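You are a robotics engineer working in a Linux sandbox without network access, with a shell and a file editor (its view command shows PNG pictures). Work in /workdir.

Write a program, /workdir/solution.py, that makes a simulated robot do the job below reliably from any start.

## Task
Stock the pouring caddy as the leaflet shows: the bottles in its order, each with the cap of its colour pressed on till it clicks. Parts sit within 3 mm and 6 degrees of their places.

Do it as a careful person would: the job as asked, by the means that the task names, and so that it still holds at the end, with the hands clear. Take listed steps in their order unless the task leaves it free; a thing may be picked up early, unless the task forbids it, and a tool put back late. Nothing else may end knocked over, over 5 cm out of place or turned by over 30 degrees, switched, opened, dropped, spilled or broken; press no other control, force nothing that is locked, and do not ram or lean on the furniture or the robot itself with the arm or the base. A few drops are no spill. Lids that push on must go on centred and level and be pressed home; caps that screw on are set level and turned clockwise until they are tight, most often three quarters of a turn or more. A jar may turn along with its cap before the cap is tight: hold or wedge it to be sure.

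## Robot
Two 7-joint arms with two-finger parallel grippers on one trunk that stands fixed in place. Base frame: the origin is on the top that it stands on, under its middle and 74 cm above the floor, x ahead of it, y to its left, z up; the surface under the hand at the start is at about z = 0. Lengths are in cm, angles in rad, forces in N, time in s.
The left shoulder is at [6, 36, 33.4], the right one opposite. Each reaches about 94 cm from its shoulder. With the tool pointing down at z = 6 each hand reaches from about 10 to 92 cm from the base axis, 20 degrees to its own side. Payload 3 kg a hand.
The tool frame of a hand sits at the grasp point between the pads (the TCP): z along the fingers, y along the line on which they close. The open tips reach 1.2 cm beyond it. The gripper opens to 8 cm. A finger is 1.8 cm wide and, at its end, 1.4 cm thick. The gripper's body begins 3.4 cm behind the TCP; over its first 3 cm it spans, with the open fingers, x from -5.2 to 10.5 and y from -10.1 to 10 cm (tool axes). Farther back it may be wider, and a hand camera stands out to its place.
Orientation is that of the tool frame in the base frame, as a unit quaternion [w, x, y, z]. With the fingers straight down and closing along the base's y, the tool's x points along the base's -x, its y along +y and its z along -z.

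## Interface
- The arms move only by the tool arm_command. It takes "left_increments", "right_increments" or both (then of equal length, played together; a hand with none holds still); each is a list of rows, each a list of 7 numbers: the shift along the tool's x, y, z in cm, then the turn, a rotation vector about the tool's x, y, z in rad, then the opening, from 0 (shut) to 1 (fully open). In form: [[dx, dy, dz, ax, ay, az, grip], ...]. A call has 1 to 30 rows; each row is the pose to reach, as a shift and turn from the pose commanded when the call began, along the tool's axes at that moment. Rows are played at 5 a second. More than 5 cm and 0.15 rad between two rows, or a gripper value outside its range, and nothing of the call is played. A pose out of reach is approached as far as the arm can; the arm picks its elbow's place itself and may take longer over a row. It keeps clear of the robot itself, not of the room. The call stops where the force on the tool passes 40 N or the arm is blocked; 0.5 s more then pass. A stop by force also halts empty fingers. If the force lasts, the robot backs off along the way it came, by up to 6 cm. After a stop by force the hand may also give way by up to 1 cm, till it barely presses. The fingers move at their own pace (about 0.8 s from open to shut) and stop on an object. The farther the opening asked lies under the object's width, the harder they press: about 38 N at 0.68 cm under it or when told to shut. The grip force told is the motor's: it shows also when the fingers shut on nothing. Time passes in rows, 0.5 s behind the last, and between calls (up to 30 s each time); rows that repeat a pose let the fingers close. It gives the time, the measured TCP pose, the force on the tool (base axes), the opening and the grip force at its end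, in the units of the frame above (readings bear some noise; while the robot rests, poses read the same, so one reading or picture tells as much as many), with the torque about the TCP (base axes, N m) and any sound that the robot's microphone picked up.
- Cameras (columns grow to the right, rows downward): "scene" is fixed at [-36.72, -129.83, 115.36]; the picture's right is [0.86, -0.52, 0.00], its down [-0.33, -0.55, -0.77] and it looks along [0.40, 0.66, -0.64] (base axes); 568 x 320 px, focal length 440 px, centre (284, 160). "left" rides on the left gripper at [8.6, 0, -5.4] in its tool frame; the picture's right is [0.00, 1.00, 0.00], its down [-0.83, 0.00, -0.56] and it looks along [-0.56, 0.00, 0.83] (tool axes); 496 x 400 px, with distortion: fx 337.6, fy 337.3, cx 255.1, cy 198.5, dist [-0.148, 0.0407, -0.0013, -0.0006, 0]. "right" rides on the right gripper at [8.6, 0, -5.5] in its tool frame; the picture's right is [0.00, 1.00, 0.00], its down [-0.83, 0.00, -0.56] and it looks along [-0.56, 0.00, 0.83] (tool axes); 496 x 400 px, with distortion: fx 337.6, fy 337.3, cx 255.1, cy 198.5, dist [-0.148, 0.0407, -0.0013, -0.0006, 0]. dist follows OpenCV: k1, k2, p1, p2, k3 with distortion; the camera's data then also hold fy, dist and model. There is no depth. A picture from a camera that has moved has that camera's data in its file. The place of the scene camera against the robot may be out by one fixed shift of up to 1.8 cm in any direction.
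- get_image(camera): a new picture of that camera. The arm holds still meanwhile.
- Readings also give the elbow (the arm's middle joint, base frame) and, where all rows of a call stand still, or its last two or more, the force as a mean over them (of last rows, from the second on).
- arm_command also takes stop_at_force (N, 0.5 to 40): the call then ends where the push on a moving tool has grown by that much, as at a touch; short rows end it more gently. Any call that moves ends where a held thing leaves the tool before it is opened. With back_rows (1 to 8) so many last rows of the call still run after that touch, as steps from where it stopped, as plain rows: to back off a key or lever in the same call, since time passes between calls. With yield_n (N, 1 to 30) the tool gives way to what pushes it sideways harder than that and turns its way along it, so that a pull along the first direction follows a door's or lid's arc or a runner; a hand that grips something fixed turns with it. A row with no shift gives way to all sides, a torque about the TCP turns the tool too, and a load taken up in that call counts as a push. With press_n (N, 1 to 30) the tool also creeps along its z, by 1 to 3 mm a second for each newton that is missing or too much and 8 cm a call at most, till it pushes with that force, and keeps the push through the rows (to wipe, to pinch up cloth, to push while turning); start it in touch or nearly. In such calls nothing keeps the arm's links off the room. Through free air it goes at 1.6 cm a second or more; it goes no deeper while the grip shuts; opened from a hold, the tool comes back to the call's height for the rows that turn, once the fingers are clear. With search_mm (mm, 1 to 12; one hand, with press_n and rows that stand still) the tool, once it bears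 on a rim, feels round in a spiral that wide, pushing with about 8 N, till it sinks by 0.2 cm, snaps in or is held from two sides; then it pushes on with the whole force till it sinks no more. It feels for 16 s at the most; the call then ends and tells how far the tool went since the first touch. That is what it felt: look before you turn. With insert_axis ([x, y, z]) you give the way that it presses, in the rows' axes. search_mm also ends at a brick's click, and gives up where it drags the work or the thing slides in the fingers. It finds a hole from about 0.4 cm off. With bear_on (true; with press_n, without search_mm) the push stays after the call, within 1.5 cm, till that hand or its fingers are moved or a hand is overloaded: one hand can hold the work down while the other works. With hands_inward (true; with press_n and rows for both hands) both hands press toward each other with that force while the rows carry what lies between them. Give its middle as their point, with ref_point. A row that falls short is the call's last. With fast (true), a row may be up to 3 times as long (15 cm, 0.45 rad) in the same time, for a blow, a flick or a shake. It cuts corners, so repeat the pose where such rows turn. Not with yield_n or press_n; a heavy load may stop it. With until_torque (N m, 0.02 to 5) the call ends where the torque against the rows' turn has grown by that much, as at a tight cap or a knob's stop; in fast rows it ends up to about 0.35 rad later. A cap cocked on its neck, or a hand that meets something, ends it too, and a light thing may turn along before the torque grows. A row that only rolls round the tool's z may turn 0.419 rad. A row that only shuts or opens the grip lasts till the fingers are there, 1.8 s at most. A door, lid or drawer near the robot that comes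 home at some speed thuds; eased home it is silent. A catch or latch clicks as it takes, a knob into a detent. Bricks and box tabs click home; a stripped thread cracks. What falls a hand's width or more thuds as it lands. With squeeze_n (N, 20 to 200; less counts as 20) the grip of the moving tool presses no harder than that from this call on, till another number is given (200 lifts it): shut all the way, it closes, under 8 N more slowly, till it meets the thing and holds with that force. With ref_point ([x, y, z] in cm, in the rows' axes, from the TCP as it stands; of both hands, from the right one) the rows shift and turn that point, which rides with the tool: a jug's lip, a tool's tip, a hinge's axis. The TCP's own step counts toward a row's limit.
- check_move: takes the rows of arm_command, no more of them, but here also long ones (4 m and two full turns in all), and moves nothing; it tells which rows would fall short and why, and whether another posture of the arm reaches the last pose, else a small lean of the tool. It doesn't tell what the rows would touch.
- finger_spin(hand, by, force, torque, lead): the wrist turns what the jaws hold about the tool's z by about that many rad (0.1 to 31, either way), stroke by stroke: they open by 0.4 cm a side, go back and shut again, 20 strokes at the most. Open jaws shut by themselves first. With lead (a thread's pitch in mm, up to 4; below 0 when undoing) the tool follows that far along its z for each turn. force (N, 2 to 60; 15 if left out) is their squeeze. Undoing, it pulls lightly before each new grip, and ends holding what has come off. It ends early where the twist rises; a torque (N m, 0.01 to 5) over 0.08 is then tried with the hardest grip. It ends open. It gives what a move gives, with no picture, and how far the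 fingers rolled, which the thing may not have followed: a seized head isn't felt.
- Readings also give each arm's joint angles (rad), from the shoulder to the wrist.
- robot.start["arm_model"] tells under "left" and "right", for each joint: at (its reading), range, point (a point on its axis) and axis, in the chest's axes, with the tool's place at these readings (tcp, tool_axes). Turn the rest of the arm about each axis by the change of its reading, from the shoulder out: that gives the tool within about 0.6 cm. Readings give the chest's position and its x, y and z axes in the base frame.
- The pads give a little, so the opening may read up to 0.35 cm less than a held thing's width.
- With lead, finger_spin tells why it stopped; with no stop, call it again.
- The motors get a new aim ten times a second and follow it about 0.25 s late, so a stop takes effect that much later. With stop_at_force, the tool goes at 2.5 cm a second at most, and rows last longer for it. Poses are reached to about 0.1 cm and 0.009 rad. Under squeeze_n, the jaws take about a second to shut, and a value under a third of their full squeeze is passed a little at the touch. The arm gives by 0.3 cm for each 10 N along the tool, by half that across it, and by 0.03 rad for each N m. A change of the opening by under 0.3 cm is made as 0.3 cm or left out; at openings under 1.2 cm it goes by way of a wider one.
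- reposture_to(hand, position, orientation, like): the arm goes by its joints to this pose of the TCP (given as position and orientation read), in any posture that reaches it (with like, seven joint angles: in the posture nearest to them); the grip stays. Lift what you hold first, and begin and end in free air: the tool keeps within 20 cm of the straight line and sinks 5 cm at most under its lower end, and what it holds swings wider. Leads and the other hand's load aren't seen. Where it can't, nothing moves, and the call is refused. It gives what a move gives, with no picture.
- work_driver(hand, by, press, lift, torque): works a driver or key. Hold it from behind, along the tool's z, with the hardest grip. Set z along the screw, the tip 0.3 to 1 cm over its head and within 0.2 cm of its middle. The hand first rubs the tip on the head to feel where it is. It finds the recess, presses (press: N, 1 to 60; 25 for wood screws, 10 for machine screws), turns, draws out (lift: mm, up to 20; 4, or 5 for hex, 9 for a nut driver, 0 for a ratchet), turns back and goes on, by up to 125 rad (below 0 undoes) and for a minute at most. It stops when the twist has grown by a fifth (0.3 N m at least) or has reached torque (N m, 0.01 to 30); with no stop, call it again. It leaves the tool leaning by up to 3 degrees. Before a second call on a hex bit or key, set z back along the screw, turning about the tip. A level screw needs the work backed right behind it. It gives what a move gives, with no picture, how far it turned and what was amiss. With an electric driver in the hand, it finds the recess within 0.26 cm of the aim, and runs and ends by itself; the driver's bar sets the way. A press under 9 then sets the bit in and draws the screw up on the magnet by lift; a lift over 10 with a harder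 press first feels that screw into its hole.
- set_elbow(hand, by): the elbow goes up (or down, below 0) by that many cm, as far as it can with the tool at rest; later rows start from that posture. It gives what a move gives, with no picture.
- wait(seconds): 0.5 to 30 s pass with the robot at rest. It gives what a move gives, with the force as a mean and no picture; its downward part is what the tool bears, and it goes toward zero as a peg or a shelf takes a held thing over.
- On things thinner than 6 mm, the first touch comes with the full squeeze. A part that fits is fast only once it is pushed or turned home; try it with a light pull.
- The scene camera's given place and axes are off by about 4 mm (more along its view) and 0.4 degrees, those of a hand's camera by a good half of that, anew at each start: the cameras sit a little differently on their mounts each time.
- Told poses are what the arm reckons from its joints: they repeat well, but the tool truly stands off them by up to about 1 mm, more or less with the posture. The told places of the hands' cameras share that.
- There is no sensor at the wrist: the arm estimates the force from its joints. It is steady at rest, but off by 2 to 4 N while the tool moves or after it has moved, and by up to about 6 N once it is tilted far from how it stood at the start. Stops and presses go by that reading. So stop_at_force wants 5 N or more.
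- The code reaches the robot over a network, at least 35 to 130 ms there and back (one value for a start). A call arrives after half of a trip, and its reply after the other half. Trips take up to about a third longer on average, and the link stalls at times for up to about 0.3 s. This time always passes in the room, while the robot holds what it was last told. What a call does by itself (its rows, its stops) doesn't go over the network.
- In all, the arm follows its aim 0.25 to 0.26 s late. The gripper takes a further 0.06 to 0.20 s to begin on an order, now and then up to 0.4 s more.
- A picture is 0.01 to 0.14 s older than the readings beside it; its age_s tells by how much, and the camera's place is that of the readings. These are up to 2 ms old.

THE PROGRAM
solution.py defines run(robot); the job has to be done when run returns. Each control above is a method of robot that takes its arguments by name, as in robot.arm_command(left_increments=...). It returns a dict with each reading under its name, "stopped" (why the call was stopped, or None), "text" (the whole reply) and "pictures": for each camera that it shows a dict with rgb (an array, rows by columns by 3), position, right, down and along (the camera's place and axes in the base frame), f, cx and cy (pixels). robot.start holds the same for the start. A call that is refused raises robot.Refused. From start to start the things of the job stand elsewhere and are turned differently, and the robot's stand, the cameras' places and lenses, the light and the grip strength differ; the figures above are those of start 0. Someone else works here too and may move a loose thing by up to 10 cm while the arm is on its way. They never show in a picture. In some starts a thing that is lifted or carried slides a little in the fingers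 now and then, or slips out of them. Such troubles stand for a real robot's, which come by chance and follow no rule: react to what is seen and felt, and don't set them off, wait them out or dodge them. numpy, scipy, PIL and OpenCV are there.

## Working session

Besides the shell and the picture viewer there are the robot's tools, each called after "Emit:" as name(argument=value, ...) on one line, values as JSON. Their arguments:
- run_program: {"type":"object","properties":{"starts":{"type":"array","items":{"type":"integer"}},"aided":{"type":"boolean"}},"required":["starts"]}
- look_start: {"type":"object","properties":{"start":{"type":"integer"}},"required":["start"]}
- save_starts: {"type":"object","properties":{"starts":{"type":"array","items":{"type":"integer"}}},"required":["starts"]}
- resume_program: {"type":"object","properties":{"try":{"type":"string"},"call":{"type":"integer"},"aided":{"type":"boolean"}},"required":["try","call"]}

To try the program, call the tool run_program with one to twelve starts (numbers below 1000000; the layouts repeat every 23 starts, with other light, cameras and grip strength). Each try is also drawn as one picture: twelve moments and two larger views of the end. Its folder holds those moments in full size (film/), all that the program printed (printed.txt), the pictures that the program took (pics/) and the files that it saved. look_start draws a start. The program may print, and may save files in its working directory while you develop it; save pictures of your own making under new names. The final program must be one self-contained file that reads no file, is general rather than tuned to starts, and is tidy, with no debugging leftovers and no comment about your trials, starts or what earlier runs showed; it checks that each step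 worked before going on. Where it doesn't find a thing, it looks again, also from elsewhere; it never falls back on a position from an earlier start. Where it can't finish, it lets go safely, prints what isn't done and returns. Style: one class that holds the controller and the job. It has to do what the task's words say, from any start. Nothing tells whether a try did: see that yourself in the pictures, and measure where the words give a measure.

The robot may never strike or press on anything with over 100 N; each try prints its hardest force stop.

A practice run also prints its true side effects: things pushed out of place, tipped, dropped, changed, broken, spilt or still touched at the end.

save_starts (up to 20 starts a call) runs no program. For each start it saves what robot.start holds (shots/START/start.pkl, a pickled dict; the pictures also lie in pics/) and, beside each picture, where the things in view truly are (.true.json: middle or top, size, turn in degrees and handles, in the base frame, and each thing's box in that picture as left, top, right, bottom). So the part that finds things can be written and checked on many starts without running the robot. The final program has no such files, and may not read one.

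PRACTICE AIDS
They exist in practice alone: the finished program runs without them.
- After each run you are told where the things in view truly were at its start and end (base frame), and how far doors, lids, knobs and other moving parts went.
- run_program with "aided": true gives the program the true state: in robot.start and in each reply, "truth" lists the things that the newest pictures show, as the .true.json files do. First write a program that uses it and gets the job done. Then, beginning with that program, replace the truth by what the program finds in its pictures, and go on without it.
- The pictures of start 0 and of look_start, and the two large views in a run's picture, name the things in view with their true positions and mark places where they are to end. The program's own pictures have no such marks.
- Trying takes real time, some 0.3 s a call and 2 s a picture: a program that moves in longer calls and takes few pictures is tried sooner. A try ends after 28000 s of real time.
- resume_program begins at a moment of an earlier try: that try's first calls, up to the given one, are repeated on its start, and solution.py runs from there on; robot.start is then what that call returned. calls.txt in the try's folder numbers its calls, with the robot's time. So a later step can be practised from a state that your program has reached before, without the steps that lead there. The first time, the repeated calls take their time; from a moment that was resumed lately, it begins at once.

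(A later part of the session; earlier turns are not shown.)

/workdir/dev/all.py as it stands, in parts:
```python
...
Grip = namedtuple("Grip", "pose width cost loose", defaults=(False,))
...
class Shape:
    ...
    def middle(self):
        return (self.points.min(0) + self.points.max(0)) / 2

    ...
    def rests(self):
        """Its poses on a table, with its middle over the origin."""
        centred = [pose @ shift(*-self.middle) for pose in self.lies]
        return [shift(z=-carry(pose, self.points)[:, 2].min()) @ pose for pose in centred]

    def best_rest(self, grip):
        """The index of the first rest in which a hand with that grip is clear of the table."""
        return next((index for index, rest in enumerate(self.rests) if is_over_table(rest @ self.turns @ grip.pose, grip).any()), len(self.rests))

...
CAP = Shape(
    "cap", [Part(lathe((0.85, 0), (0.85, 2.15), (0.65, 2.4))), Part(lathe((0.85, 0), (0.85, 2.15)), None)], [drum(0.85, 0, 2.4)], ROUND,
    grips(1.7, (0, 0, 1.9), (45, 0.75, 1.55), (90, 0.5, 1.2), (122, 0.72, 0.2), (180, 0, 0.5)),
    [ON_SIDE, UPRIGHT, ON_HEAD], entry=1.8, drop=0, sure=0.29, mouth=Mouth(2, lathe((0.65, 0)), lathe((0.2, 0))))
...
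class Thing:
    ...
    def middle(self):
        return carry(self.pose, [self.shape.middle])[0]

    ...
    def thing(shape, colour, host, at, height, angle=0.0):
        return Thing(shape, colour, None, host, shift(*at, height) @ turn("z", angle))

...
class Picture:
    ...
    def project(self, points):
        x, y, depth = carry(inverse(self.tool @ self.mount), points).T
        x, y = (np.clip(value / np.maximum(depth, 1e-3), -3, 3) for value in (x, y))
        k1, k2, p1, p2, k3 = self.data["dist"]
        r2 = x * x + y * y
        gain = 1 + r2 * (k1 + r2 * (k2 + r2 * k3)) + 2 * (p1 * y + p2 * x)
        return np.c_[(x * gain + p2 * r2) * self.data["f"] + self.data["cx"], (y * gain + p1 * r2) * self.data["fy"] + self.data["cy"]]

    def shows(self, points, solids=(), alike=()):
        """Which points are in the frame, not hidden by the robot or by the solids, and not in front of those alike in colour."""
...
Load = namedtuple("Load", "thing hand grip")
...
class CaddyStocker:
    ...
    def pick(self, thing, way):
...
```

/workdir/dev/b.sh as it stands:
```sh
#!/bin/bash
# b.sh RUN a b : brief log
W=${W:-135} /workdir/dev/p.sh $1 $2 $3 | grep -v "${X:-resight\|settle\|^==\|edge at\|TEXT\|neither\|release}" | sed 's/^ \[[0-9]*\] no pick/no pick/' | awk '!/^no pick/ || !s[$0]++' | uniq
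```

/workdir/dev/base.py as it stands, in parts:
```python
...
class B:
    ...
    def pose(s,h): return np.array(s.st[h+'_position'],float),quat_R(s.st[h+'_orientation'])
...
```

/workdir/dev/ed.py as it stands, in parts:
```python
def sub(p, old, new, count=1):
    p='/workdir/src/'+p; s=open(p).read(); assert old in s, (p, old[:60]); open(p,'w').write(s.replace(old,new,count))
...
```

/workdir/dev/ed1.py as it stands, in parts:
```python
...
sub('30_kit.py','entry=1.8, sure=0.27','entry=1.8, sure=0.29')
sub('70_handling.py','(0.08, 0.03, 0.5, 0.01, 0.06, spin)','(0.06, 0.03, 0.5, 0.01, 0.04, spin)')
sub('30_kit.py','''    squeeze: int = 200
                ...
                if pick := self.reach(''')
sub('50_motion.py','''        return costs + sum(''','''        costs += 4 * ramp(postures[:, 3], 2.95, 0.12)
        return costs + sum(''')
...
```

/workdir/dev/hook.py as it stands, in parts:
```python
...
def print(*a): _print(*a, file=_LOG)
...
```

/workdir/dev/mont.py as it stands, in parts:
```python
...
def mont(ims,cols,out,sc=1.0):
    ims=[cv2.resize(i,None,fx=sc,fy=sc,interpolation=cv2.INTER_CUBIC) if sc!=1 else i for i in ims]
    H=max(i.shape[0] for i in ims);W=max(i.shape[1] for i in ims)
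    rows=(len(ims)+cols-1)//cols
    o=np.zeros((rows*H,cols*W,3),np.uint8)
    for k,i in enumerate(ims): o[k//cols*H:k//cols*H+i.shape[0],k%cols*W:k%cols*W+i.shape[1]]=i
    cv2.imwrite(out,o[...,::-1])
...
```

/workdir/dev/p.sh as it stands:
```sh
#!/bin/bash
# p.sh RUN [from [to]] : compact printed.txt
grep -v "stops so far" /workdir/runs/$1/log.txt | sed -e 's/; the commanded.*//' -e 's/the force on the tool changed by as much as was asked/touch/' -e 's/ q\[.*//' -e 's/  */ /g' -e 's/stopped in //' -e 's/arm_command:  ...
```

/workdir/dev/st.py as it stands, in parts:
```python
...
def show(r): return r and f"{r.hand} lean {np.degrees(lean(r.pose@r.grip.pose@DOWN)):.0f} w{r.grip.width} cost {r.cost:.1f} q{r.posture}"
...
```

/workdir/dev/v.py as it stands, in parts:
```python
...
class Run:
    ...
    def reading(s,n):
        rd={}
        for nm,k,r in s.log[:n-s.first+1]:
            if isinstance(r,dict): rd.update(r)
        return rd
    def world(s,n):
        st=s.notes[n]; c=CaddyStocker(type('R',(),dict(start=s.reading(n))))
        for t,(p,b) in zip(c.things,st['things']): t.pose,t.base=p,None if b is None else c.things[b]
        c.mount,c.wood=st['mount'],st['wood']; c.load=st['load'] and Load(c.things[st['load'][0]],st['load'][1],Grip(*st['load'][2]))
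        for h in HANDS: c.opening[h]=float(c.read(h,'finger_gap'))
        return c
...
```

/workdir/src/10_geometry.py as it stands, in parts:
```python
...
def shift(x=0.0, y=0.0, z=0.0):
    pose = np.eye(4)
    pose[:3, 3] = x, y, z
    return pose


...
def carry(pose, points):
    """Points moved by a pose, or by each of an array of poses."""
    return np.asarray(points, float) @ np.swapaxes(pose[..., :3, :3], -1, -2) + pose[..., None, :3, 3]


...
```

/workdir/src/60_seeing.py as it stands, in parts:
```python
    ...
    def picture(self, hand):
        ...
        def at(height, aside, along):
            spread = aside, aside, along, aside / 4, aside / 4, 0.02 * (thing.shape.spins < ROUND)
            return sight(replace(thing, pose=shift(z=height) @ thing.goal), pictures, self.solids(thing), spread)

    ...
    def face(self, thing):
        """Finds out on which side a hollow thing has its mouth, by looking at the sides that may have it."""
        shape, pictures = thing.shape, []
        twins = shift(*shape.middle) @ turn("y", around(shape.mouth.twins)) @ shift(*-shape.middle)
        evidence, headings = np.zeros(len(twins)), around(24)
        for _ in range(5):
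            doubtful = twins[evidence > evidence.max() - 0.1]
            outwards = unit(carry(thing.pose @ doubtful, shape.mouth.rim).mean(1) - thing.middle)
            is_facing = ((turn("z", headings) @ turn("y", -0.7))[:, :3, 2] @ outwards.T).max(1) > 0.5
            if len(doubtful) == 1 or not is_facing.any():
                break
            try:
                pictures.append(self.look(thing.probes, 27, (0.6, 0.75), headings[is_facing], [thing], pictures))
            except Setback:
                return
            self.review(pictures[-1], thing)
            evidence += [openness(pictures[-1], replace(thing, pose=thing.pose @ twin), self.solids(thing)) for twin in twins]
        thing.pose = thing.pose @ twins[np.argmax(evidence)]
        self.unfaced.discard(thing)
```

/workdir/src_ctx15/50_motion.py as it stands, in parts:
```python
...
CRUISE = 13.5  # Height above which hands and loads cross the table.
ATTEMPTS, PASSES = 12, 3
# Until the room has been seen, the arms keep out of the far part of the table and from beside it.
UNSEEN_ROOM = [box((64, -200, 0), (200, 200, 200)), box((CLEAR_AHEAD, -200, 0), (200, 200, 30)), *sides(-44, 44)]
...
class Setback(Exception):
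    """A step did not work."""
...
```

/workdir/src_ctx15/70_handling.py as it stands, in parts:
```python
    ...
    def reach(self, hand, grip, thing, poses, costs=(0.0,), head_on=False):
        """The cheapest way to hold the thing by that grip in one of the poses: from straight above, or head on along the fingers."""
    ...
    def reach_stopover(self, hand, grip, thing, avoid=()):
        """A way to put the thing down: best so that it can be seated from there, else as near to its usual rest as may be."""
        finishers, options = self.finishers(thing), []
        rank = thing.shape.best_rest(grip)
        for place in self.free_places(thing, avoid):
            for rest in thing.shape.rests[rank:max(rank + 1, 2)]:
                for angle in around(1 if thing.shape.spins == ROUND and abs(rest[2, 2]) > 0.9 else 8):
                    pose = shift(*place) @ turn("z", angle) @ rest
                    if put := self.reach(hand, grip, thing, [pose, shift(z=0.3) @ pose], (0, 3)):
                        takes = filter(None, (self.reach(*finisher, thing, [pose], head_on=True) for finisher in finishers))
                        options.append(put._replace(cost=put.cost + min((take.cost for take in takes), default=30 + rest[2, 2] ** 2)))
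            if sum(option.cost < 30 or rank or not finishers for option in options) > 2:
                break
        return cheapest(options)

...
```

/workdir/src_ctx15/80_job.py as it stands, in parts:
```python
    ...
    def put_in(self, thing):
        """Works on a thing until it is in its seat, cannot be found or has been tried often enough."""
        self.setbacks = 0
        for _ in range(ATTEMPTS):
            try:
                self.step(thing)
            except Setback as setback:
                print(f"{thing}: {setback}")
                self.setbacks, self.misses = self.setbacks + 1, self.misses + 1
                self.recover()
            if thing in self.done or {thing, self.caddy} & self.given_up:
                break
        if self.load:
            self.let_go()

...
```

```bash
cd /workdir; X='^==\|TEXT\|resight' W=210 dev/b.sh 029_start79 405 520 | cut -c1-210 | head -70; echo ...; X='^==\|TEXT\|resight\|settle' W=190 dev/b.sh 029_start79 560 720 | grep -v "aim\|STOP" | head -50
```

```text
 [405] face orange cap [0.4 0. ] lean 90 -> 90 
 [405] pick orange cap [57.71 -30.03 0.85] right lean 45 w1.7 cost 4.7
 [418] settle x0 miss [0.01 -0. 0.07] rot [0.38 0.17 0.09] orange cap err [-5.78 1.38 0.05] tilt 88
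orange cap: the orange cap is not in the fingers
 [431] locate orange cap [0. 0.46] [63.59 -31.52 0.85] lean 90 level True base None cpu 7
 [434] face orange cap [-0.19 0. ] lean 90 -> 90 orange cap err [0.22 -0.09 0.05] tilt 88
 [434] pick orange cap [63.72 -31.59 0.85] right lean 45 w1.7 cost 4.7
 [443] settle x0 miss [0.03 -0.08 0. ] rot [0.15 -0.01 -0.22] orange cap err [-0.06 0.04 0.05] tilt 88
 [445] put seat [33.42 3.7 9.1 ] cost 5.6
 [450] aim [0.24 0.24 0.38] gap 1.51 dgrip [-0.05 0. -0.34] [-0.01 15.12 -0.03] dhost [-0. 0.11 0.02] orange bottle err [0.12 -0.09 0.02] tilt 0
 [453] aim [0.21 0.21 0.22] gap 1.51 dgrip [-0.02 0. -0.01] [-0. -0.45 -0. ] dhost [-0.03 0.01 -0.01] orange bottle err [0.08 -0.09 0.01] tilt 0
 [457] settle x3 miss [-0.01 -0.04 0.02] rot [0.3 0.08 0.08] 
 [458] STOP row 3 (right hand): touch
 [460] STOP row 3 (right hand): touch
orange cap: the orange cap does not go in
 [461] put seat [33.38 3.81 9.11] cost 9.5
 [467] aim [0.22 0.24 0.24] gap 1.51 dgrip [-0.01 0. -0. ] [0. -0.47 -0. ] dhost [-0.08 0.07 -0.01] orange bottle err [0. -0.02 -0. ] tilt 0
 [470] aim [0.23 0.25 0.25] gap 1.51 dgrip [0. -0. 0.01] [-0.01 -0.3 0.01] dhost [-0.02 -0.02 0.03] orange bottle err [-0.02 -0.04 0.03] tilt 0
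 [475] settle x4 miss [0.05 0.01 -0.07] rot [0.15 0.23 0.04] 
 [476] STOP row 2 (right hand): touch
 [478] STOP row 3 (right hand): touch
orange cap: the orange cap does not go in
 [479] put seat [33.28 3.86 9.13] cost 9.9
 [482] aim [0.24 0.24 0.23] gap 1.51 dgrip [0. -0. 0.] [-0.01 -0.27 0.02] dhost [-0.02 -0.04 -0.02] orange bottle err [-0.04 0.02 0.01] tilt 0
 [485] aim [0.21 0.22 0.22] gap 1.51 dgrip [-0. -0. 0.] [-0.02 -0.31 0.03] dhost [-0.02 -0.03 -0.01] orange bottle err [-0.06 -0.01 -0. ] tilt 0
 [488] settle x2 miss [0. -0.04 0.04] rot [0.22 0.1 0.48] 
 [489] STOP row 2 (right hand): touch
 [491] STOP row 3 (right hand): touch
orange cap: the orange cap does not go in
 [492] put seat [33.24 3.79 9.1 ] cost 9.6
 [495] aim [0.26 0.27 0.27] gap 1.51 dgrip [0. -0. 0.] [-0. -0.18 0. ] dhost [-0.02 -0.02 -0. ] orange bottle err [-0.08 -0.03 -0. ] tilt 0
 [498] aim [0.24 0.24 0.24] gap 1.51 dgrip [-0. -0. 0.] [-0.01 -0.22 0.02] dhost [-0.02 0.01 0. ] orange bottle err [-0.1 -0.03 -0. ] tilt 0
 [500] settle x1 miss [-0.04 -0.02 0. ] rot [-0.16 0.16 -0.43] 
 [501] STOP row 2 (right hand): touch
 [503] STOP row 3 (right hand): touch
orange cap: the orange cap does not go in
 [504] put seat [33.2 3.77 9.1 ] cost 8.7
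 [507] aim [0.26 0.26 0.26] gap 1.51 dgrip [0. -0. 0.] [-0.01 0.04 0.01] dhost [0.01 -0.01 0.01] orange bottle err [-0.09 -0.04 0.01] tilt 0
 [510] aim [0.25 0.25 0.26] gap 1.51 dgrip [-0. -0. -0.] [-0.01 -0.25 0.02] dhost [0.01 0.01 0.01] orange bottle err [-0.08 -0.03 0.02] tilt 0
 [515] settle x4 miss [0.03 0.05 -0.04] rot [0.22 -0.04 0.33] 
 [516] STOP row 3 (right hand): touch
 [518] STOP row 3 (right hand): touch
orange cap: the orange cap does not go in
 [519] put seat [33.22 3.77 9.12] cost 11.7
...
orange cap: the orange cap does not go in
 [572] put seat [33.2 3.77 9.15] cost 13.7
orange cap: the orange cap does not go in
 [584] release at [0.11 0.14 1.98] F [-1.3 -1.1 1. ]
 [604] locate orange cap [0. 0.5] [42.98 -3.13 0.85] lean 90 level True base None cpu 9
 [607] face blue cap [-0.19 0. ] lean 90 -> 90 
 [607] pick blue cap [40.33 -10.1 0.85] left lean 32 w1.7 cost 3.8
 [616] put stopover [41.15 66.79 0.85] cost 8.4
 [626] release at [7.88 68.35 -8.22] F [0.4 2.7 1.3]
 [629] pick blue cap [42. 65.94 0.85] left lean 45 w1.7 cost 4.2
 [640] put seat [33.23 -1.53 9.1 ] cost 5.7
 [652] HEARD snap
 [652] release at [0.12 -0.09 0.06] F [-1.1 -0.4 6.8]
 [655] pick white split cup [39.42 -26.98 2.5 ] right lean 0 w0.3 cost 1.9
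 [668] put seat [26.24 23.83 1.1 ] cost 2.5
 [680] edge at [-0.23 -0.22 0.26] [-5. 8. -0.] lag [0.01 0.06 -0.01] F [-1.28 -0.93 -1.8 ]
 [681] edge at [0.01 0.12 0.36] [-5.3 8.5 -0. ] lag [-0.26 -0.1 0.09] F [-7.65 -2.65 -2.8 ]
 [682] edge at [0.04 0.03 -0.82] [0. 0.1 -0. ] lag [0.03 0.05 0.06] F [-2.03 1.26 -3.1 ]
 [683] release at [-0.03 -0.01 -0.01] F [1.1 -1.6 2. ]
 [688] seated white split cup True [0.67 0.69 0.21] [-0.01 0.01 0.05 0.12 -0.41 -0.43] white split cup err [0.1 -0. 0. ] tilt 0
 [688] pick teal divider [43.66 22.83 3.8 ] right lean 12 w0.3 cost 4.1
 [697] put seat [25.98 22.5 3.9 ] cost 5.4
 [710] edge at [-0.16 -0.02 -0.09] [0.1 9.7 -0.1] lag [-0.02 -0.01 0.02] F [2.25 -1.63 -1. ]
 [711] edge at [0.29 -0.03 -0.08] [0.1 9.7 -0.1] lag [-0.07 -0.03 0.03] F [0.7 0.02 0.5 ]
 [712] edge at [0.09 0.01 -0.86] [0.2 0.3 -0.2] lag [-0.05 0.02 0.02] F [2.39 0.37 -0.7 ]
 [713] release at [0.09 0.02 2.42] F [1.6 -2.2 -1.1]
 [718] seated teal divider True [0.67 0.56 0.33] [-0. -0.01 -0. -0.09 -0.01 -0.41] teal divider err [-0.01 -0.07 -0.1 ] tilt 0
 [718] pick teal divider [44.11 17.84 3.8 ] right lean 18 w0.3 cost 3.8
```

```bash
cd /workdir/dev; export OMP_NUM_THREADS=1 OPENBLAS_NUM_THREADS=1; python3 v.py 029_start79 434,439,442,450,453,470 3 1.0 draw; X='^==\|TEXT\|resight\|settle' W=190 ./b.sh 029_start79 880 1100 | grep -i -A8 "pick orange\|face orange" | head -40; grep -h "aim .*" ../runs/029_start7[0-8]/log.txt | grep "bottle err" | grep -o "gap 1\.[0-9]*" | sort | uniq -c
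```

```text
 [905] face orange cap [0. 0.03 0. 0.15] lean 90 -> 90 
 [905] pick orange cap [42.97 -3.26 0.85] right lean 32 w1.7 cost 4.9
 [916] put stopover [58. -31.26 0.85] cost 7.8
 [919] aim [0.24 0.24 0.24] gap 1.49 dgrip [-0.01 0. -0.01] [-0. -0.07 0. ] dhost None 
 [922] aim [0.2 0.21 0.2 ] gap 1.49 dgrip [-0. -0. -0.] [0.01 0.09 -0.01] dhost None 
 [924] release at [24.66 -35.13 -8.24] F [0.9 -2.2 0.6]
 [927] pick orange cap [58. -30.06 0.85] right lean 45 w1.7 cost 4.1
 [938] put seat [33.35 3.77 9.1 ] cost 5.7
 [942] aim [0.44 0.45 0.45] gap 1.56 dgrip [0.01 -0. 0.01] [-0.13 0.69 0.13] dhost [0.07 -0.05 0.03] orange bottle err [0.11 -0.07 0.03] tilt 0
 [945] aim [0.38 0.4 0.4 ] gap 1.56 dgrip [0.01 -0. 0. ] [-0.1 0.94 0.1 ] dhost [0. -0. 0.02] orange bottle err [0.11 -0.08 0.05] tilt 0
 [951] STOP row 6 (right hand): touch
 [952] STOP row 7 (right hand): touch
 [952] HEARD snap
 [952] release at [0.2 0. 0.09] F [2. -4. 1.]
 [965] seated green bottle True [0.24 0.21 0.2 ] [0.06 0.05 0.03 1.23 -1.35 0. ] 
      3 gap 1.51
      2 gap 1.52
      8 gap 1.53
     24 gap 1.54
     17 gap 1.55
     18 gap 1.56
      4 gap 1.57
      4 gap 1.58
      4 gap 1.59
     18 gap 1.60
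      2 gap 1.61
      6 gap 1.62
```

View /workdir/pics/m.png

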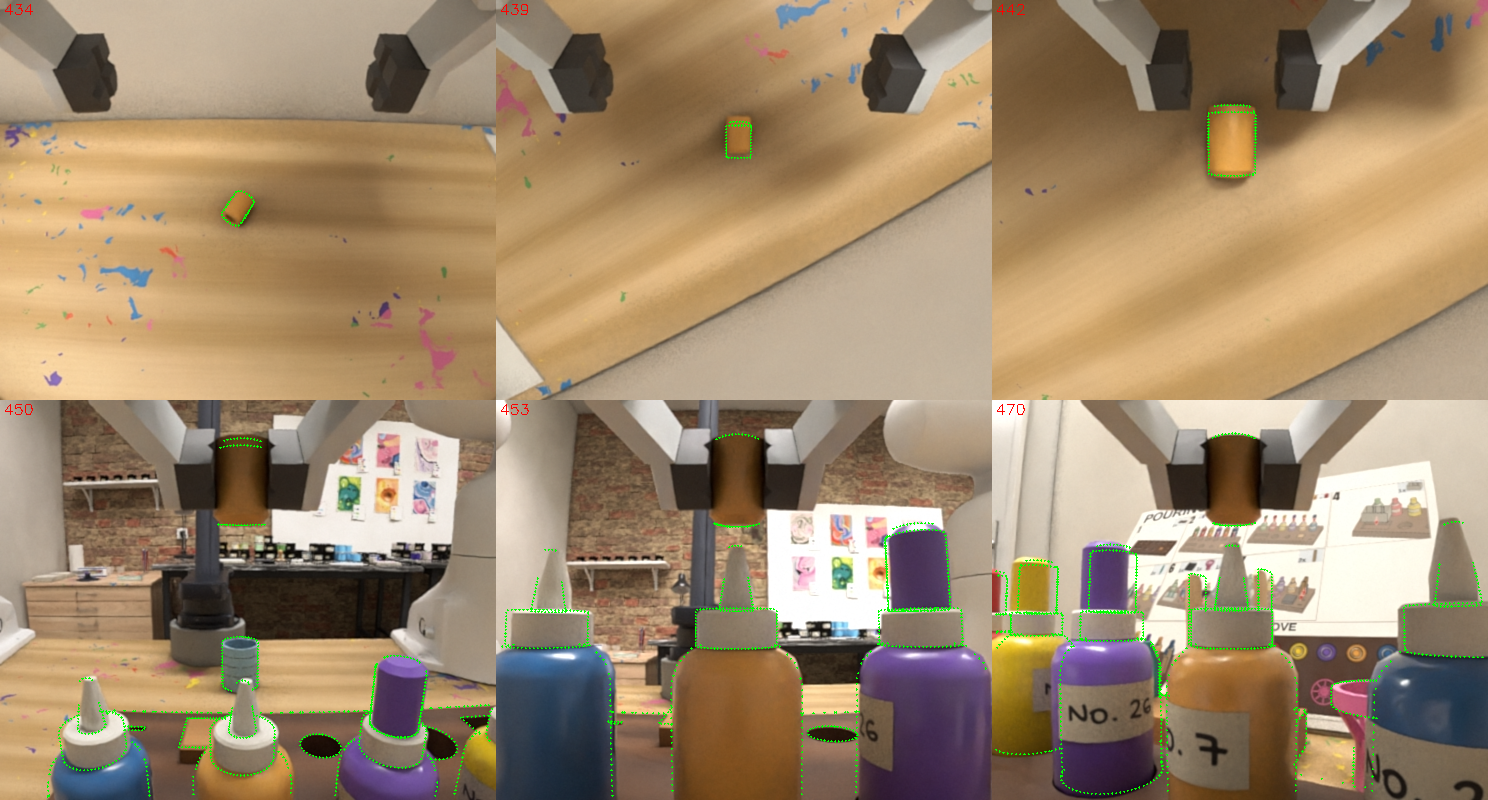

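```bash
cd /workdir/dev; export OMP_NUM_THREADS=1 OPENBLAS_NUM_THREADS=1; cat > /tmp/a.py <<'E'
from t97 import *
R=Run('029_start79'); ims=[]
print(R.pick('419:445'), R.pick('880:906'))
for n in [405]+R.pick('419:442')+R.pick('890:906'):
    P=R.picture(n); c=R.world(n); t=c.stock[10]
    if n in R.pick('419:431'): t=R.world(434).stock[10]
    if t.pose is None: continue
    u=P.project(t.middle[None])[0].astype(int)
    if not(30<u[0]<460 and 30<u[1]<370): continue
    im=cv2.resize(P.data['rgb'][u[1]-30:u[1]+30,u[0]-30:u[0]+30],None,fx=5,fy=5,interpolation=cv2.INTER_CUBIC)
    for q in (P.project(carry(t.pose,np.vstack(CAP.mouth[1:3])))-(u-30)+.5)*5-.5: cv2.circle(im,tuple(np.int32(q)),1,(0,255,0),-1)
    im=np.ascontiguousarray(im[::-1,::-1]); cv2.putText(im,str(n),(3,14),0,.5,(255,0,0),1); ims.append(im)
mont(ims,5,'/workdir/pics/m.png',1)
E
PYTHONPATH=.:$PYTHONPATH python3 /tmp/a.py; grep -h " face .* cap" ../runs/02[5-9]_start*/log.txt | sed 's/.*cap \[\([^]]*\)\].*lean.*/\1/' | python3 -c "
import sys,numpy as np
v=[np.array(l.split(']')[0].split('[')[-1].split(),float) for l in sys.stdin if l.strip()]
x=np.concatenate(v); x=x[x!=0]; h,e=np.histogram(x,np.arange(-.5,1.3,.05)); print(len(v),[(round(a,2),int(b)) for a,b in zip(e.tolist(),h) if b])"
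```

```text
[425, 428, 431, 434, 439, 442] [890, 893, 896, 899, 902, 905]
249 [(-0.5, 1), (-0.45, 6), (-0.4, 3), (-0.35, 9), (-0.3, 18), (-0.25, 39), (-0.2, 40), (-0.15, 37), (-0.1, 13), (-0.05, 7), (-0.0, 2), (0.05, 4), (0.1, 3), (0.15, 5), (0.2, 7), (0.25, 7), (0.3, 5), (0.35, 8), (0.4, 10), (0.45, 7), (0.5, 6), (0.55, 9), (0.6, 5), (0.65, 4), (0.7, 5), (0.75, 3), (0.8, 2), (0.85, 5), (0.9, 1), (0.95, 1)]
```

View /workdir/pics/m.png

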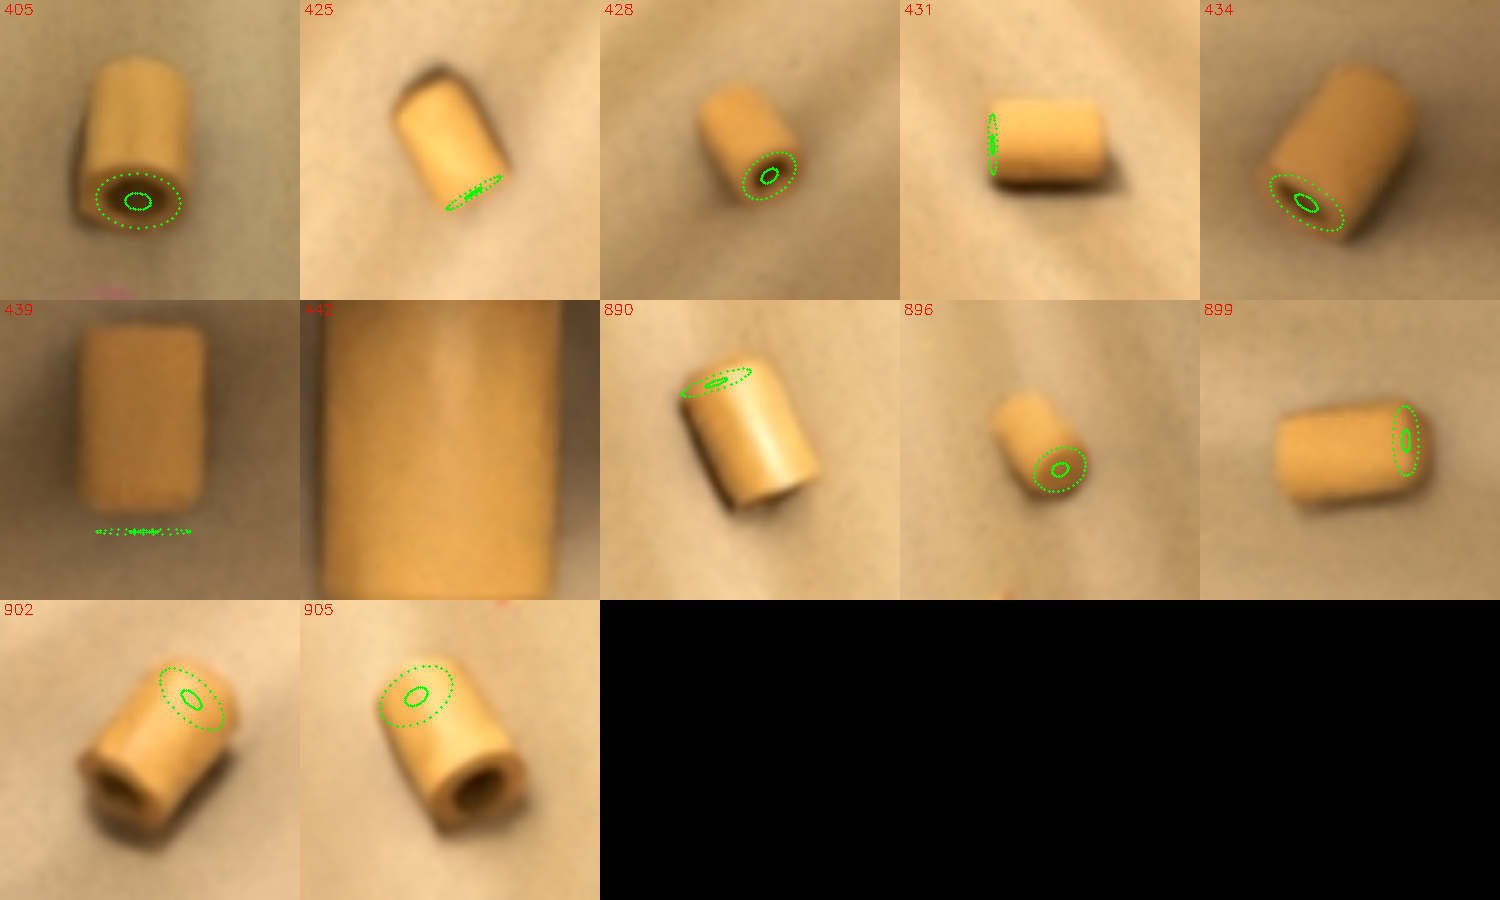

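```bash
cd /workdir; for d in runs/02[7-9]_start*; do echo -n "$(grep -o 't=[0-9]*' $d/log.txt | tail -1 | cut -c3-) "; done; echo; cat > /tmp/e.py <<'E'
from ed import *
sub('60_seeing.py','if len(doubtful) == 1 or not is_facing.any():','if len(doubtful) == 1 and evidence.max() > 0 or not is_facing.any():')
sub('60_seeing.py','by looking at the sides that may have it."""','by looking at the sides that may have it until it shows."""')
sub('70_handling.py','''        rank = thing.shape.best_rest(grip)
''','''        rank, drops = thing.shape.best_rest(grip), 0.3 * np.arange(2 + min(self.misses, 2))
''')
sub('70_handling.py','self.reach(hand, grip, thing, [pose, shift(z=0.3) @ pose], (0, 3))','self.reach(hand, grip, thing, [shift(z=drop) @ pose for drop in drops], 10 * drops)')
E
cd dev; PYTHONPATH=.:$PYTHONPATH python3 /tmp/e.py; cat > /tmp/a.py <<'E'
from t97 import *
c,R=at('029_start79',503); s=R.notes[498]['load']; cap=c.things[s[0]]; g=Grip(*s[2]); c.load=Load(cap,s[1],g); cap.pose=None
print(g.pose.round(2), CAP.best_rest(g))
for m in (0,1,2,3):
    c.misses=m; r=c.reach_stopover(s[1],g,cap); print(m,show(r), r and r.pose[:3,3], r and r.pose[2,2])
E
export OMP_NUM_THREADS=1 OPENBLAS_NUM_THREADS=1; PYTHONPATH=.:$PYTHONPATH python3 /tmp/a.py
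```

```text
2350 1395 3775 3047 1546 3436 1406 2695 1700 2525 152 161 245 162 117 142 135 538 9836 1502 1396 1394 1281 1298 1236 1737 1255 1033 2326 1430 
[[ 0.53 -0.   -0.85  0.49]
 [ 0.   -1.    0.   -0.  ]
 [-0.85 -0.   -0.53  1.39]
 [ 0.    0.    0.    1.  ]] 3
0 None None None
1 None None None
2 None None None
3 None None None
```

```bash
cd /workdir; cat > /tmp/e.py <<'E'
from ed import *
sub('70_handling.py','for rest in thing.shape.rests[rank:max(rank + 1, 2)]:','for rest in thing.shape.rests[rank:max(rank + 1, 2)] or thing.shape.rests[:2]:')
sub('50_motion.py','ATTEMPTS, PASSES = 12, 3\n','ATTEMPTS, PASSES, TIME_LIMIT = 12, 3, 6000\n')
sub('80_job.py','''        for _ in range(ATTEMPTS):
            try:''','''        for _ in range(ATTEMPTS):
            if self.reading["clock"] > TIME_LIMIT:
                raise Setback("the job takes too long")
            try:''')
E
cd dev; PYTHONPATH=.:$PYTHONPATH python3 /tmp/e.py; export OMP_NUM_THREADS=1 OPENBLAS_NUM_THREADS=1; time PYTHONPATH=.:$PYTHONPATH python3 /tmp/a.py
```

```text
[[ 0.53 -0.   -0.85  0.49]
 [ 0.   -1.    0.   -0.  ]
 [-0.85 -0.   -0.53  1.39]
 [ 0.    0.    0.    1.  ]] 3
0 right lean 32 w1.7 cost 38.9 q[ 0.37 -0.09  0.11  2.72  0.74  0.86  0.67] [ 33.15 -13.21   1.15] 6.123233995736766e-17
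1 right lean 32 w1.7 cost 38.9 q[ 0.37 -0.09  0.11  2.72  0.74  0.86  0.67] [ 33.15 -13.21   1.15] 6.123233995736766e-17
2 right lean 35 w1.7 cost 21.4 q[1.11 0.99 0.28 1.2  0.33 0.54 1.67] [25.15 46.79  1.75] 6.123233995736766e-17
3 right lean 35 w1.7 cost 21.4 q[1.11 0.99 0.28 1.2  0.33 0.54 1.67] [25.15 46.79  1.75] 6.123233995736766e-17
real	0m3.756s
user	0m3.613s
sys	0m0.140s
```

```bash
cd /workdir; python3 dev/build.py final && python3 dev/lint.py solution.py; python3 dev/build.py dev
```

```text
2122 lines
unknown attrs {'FAR'}
2329 lines
```

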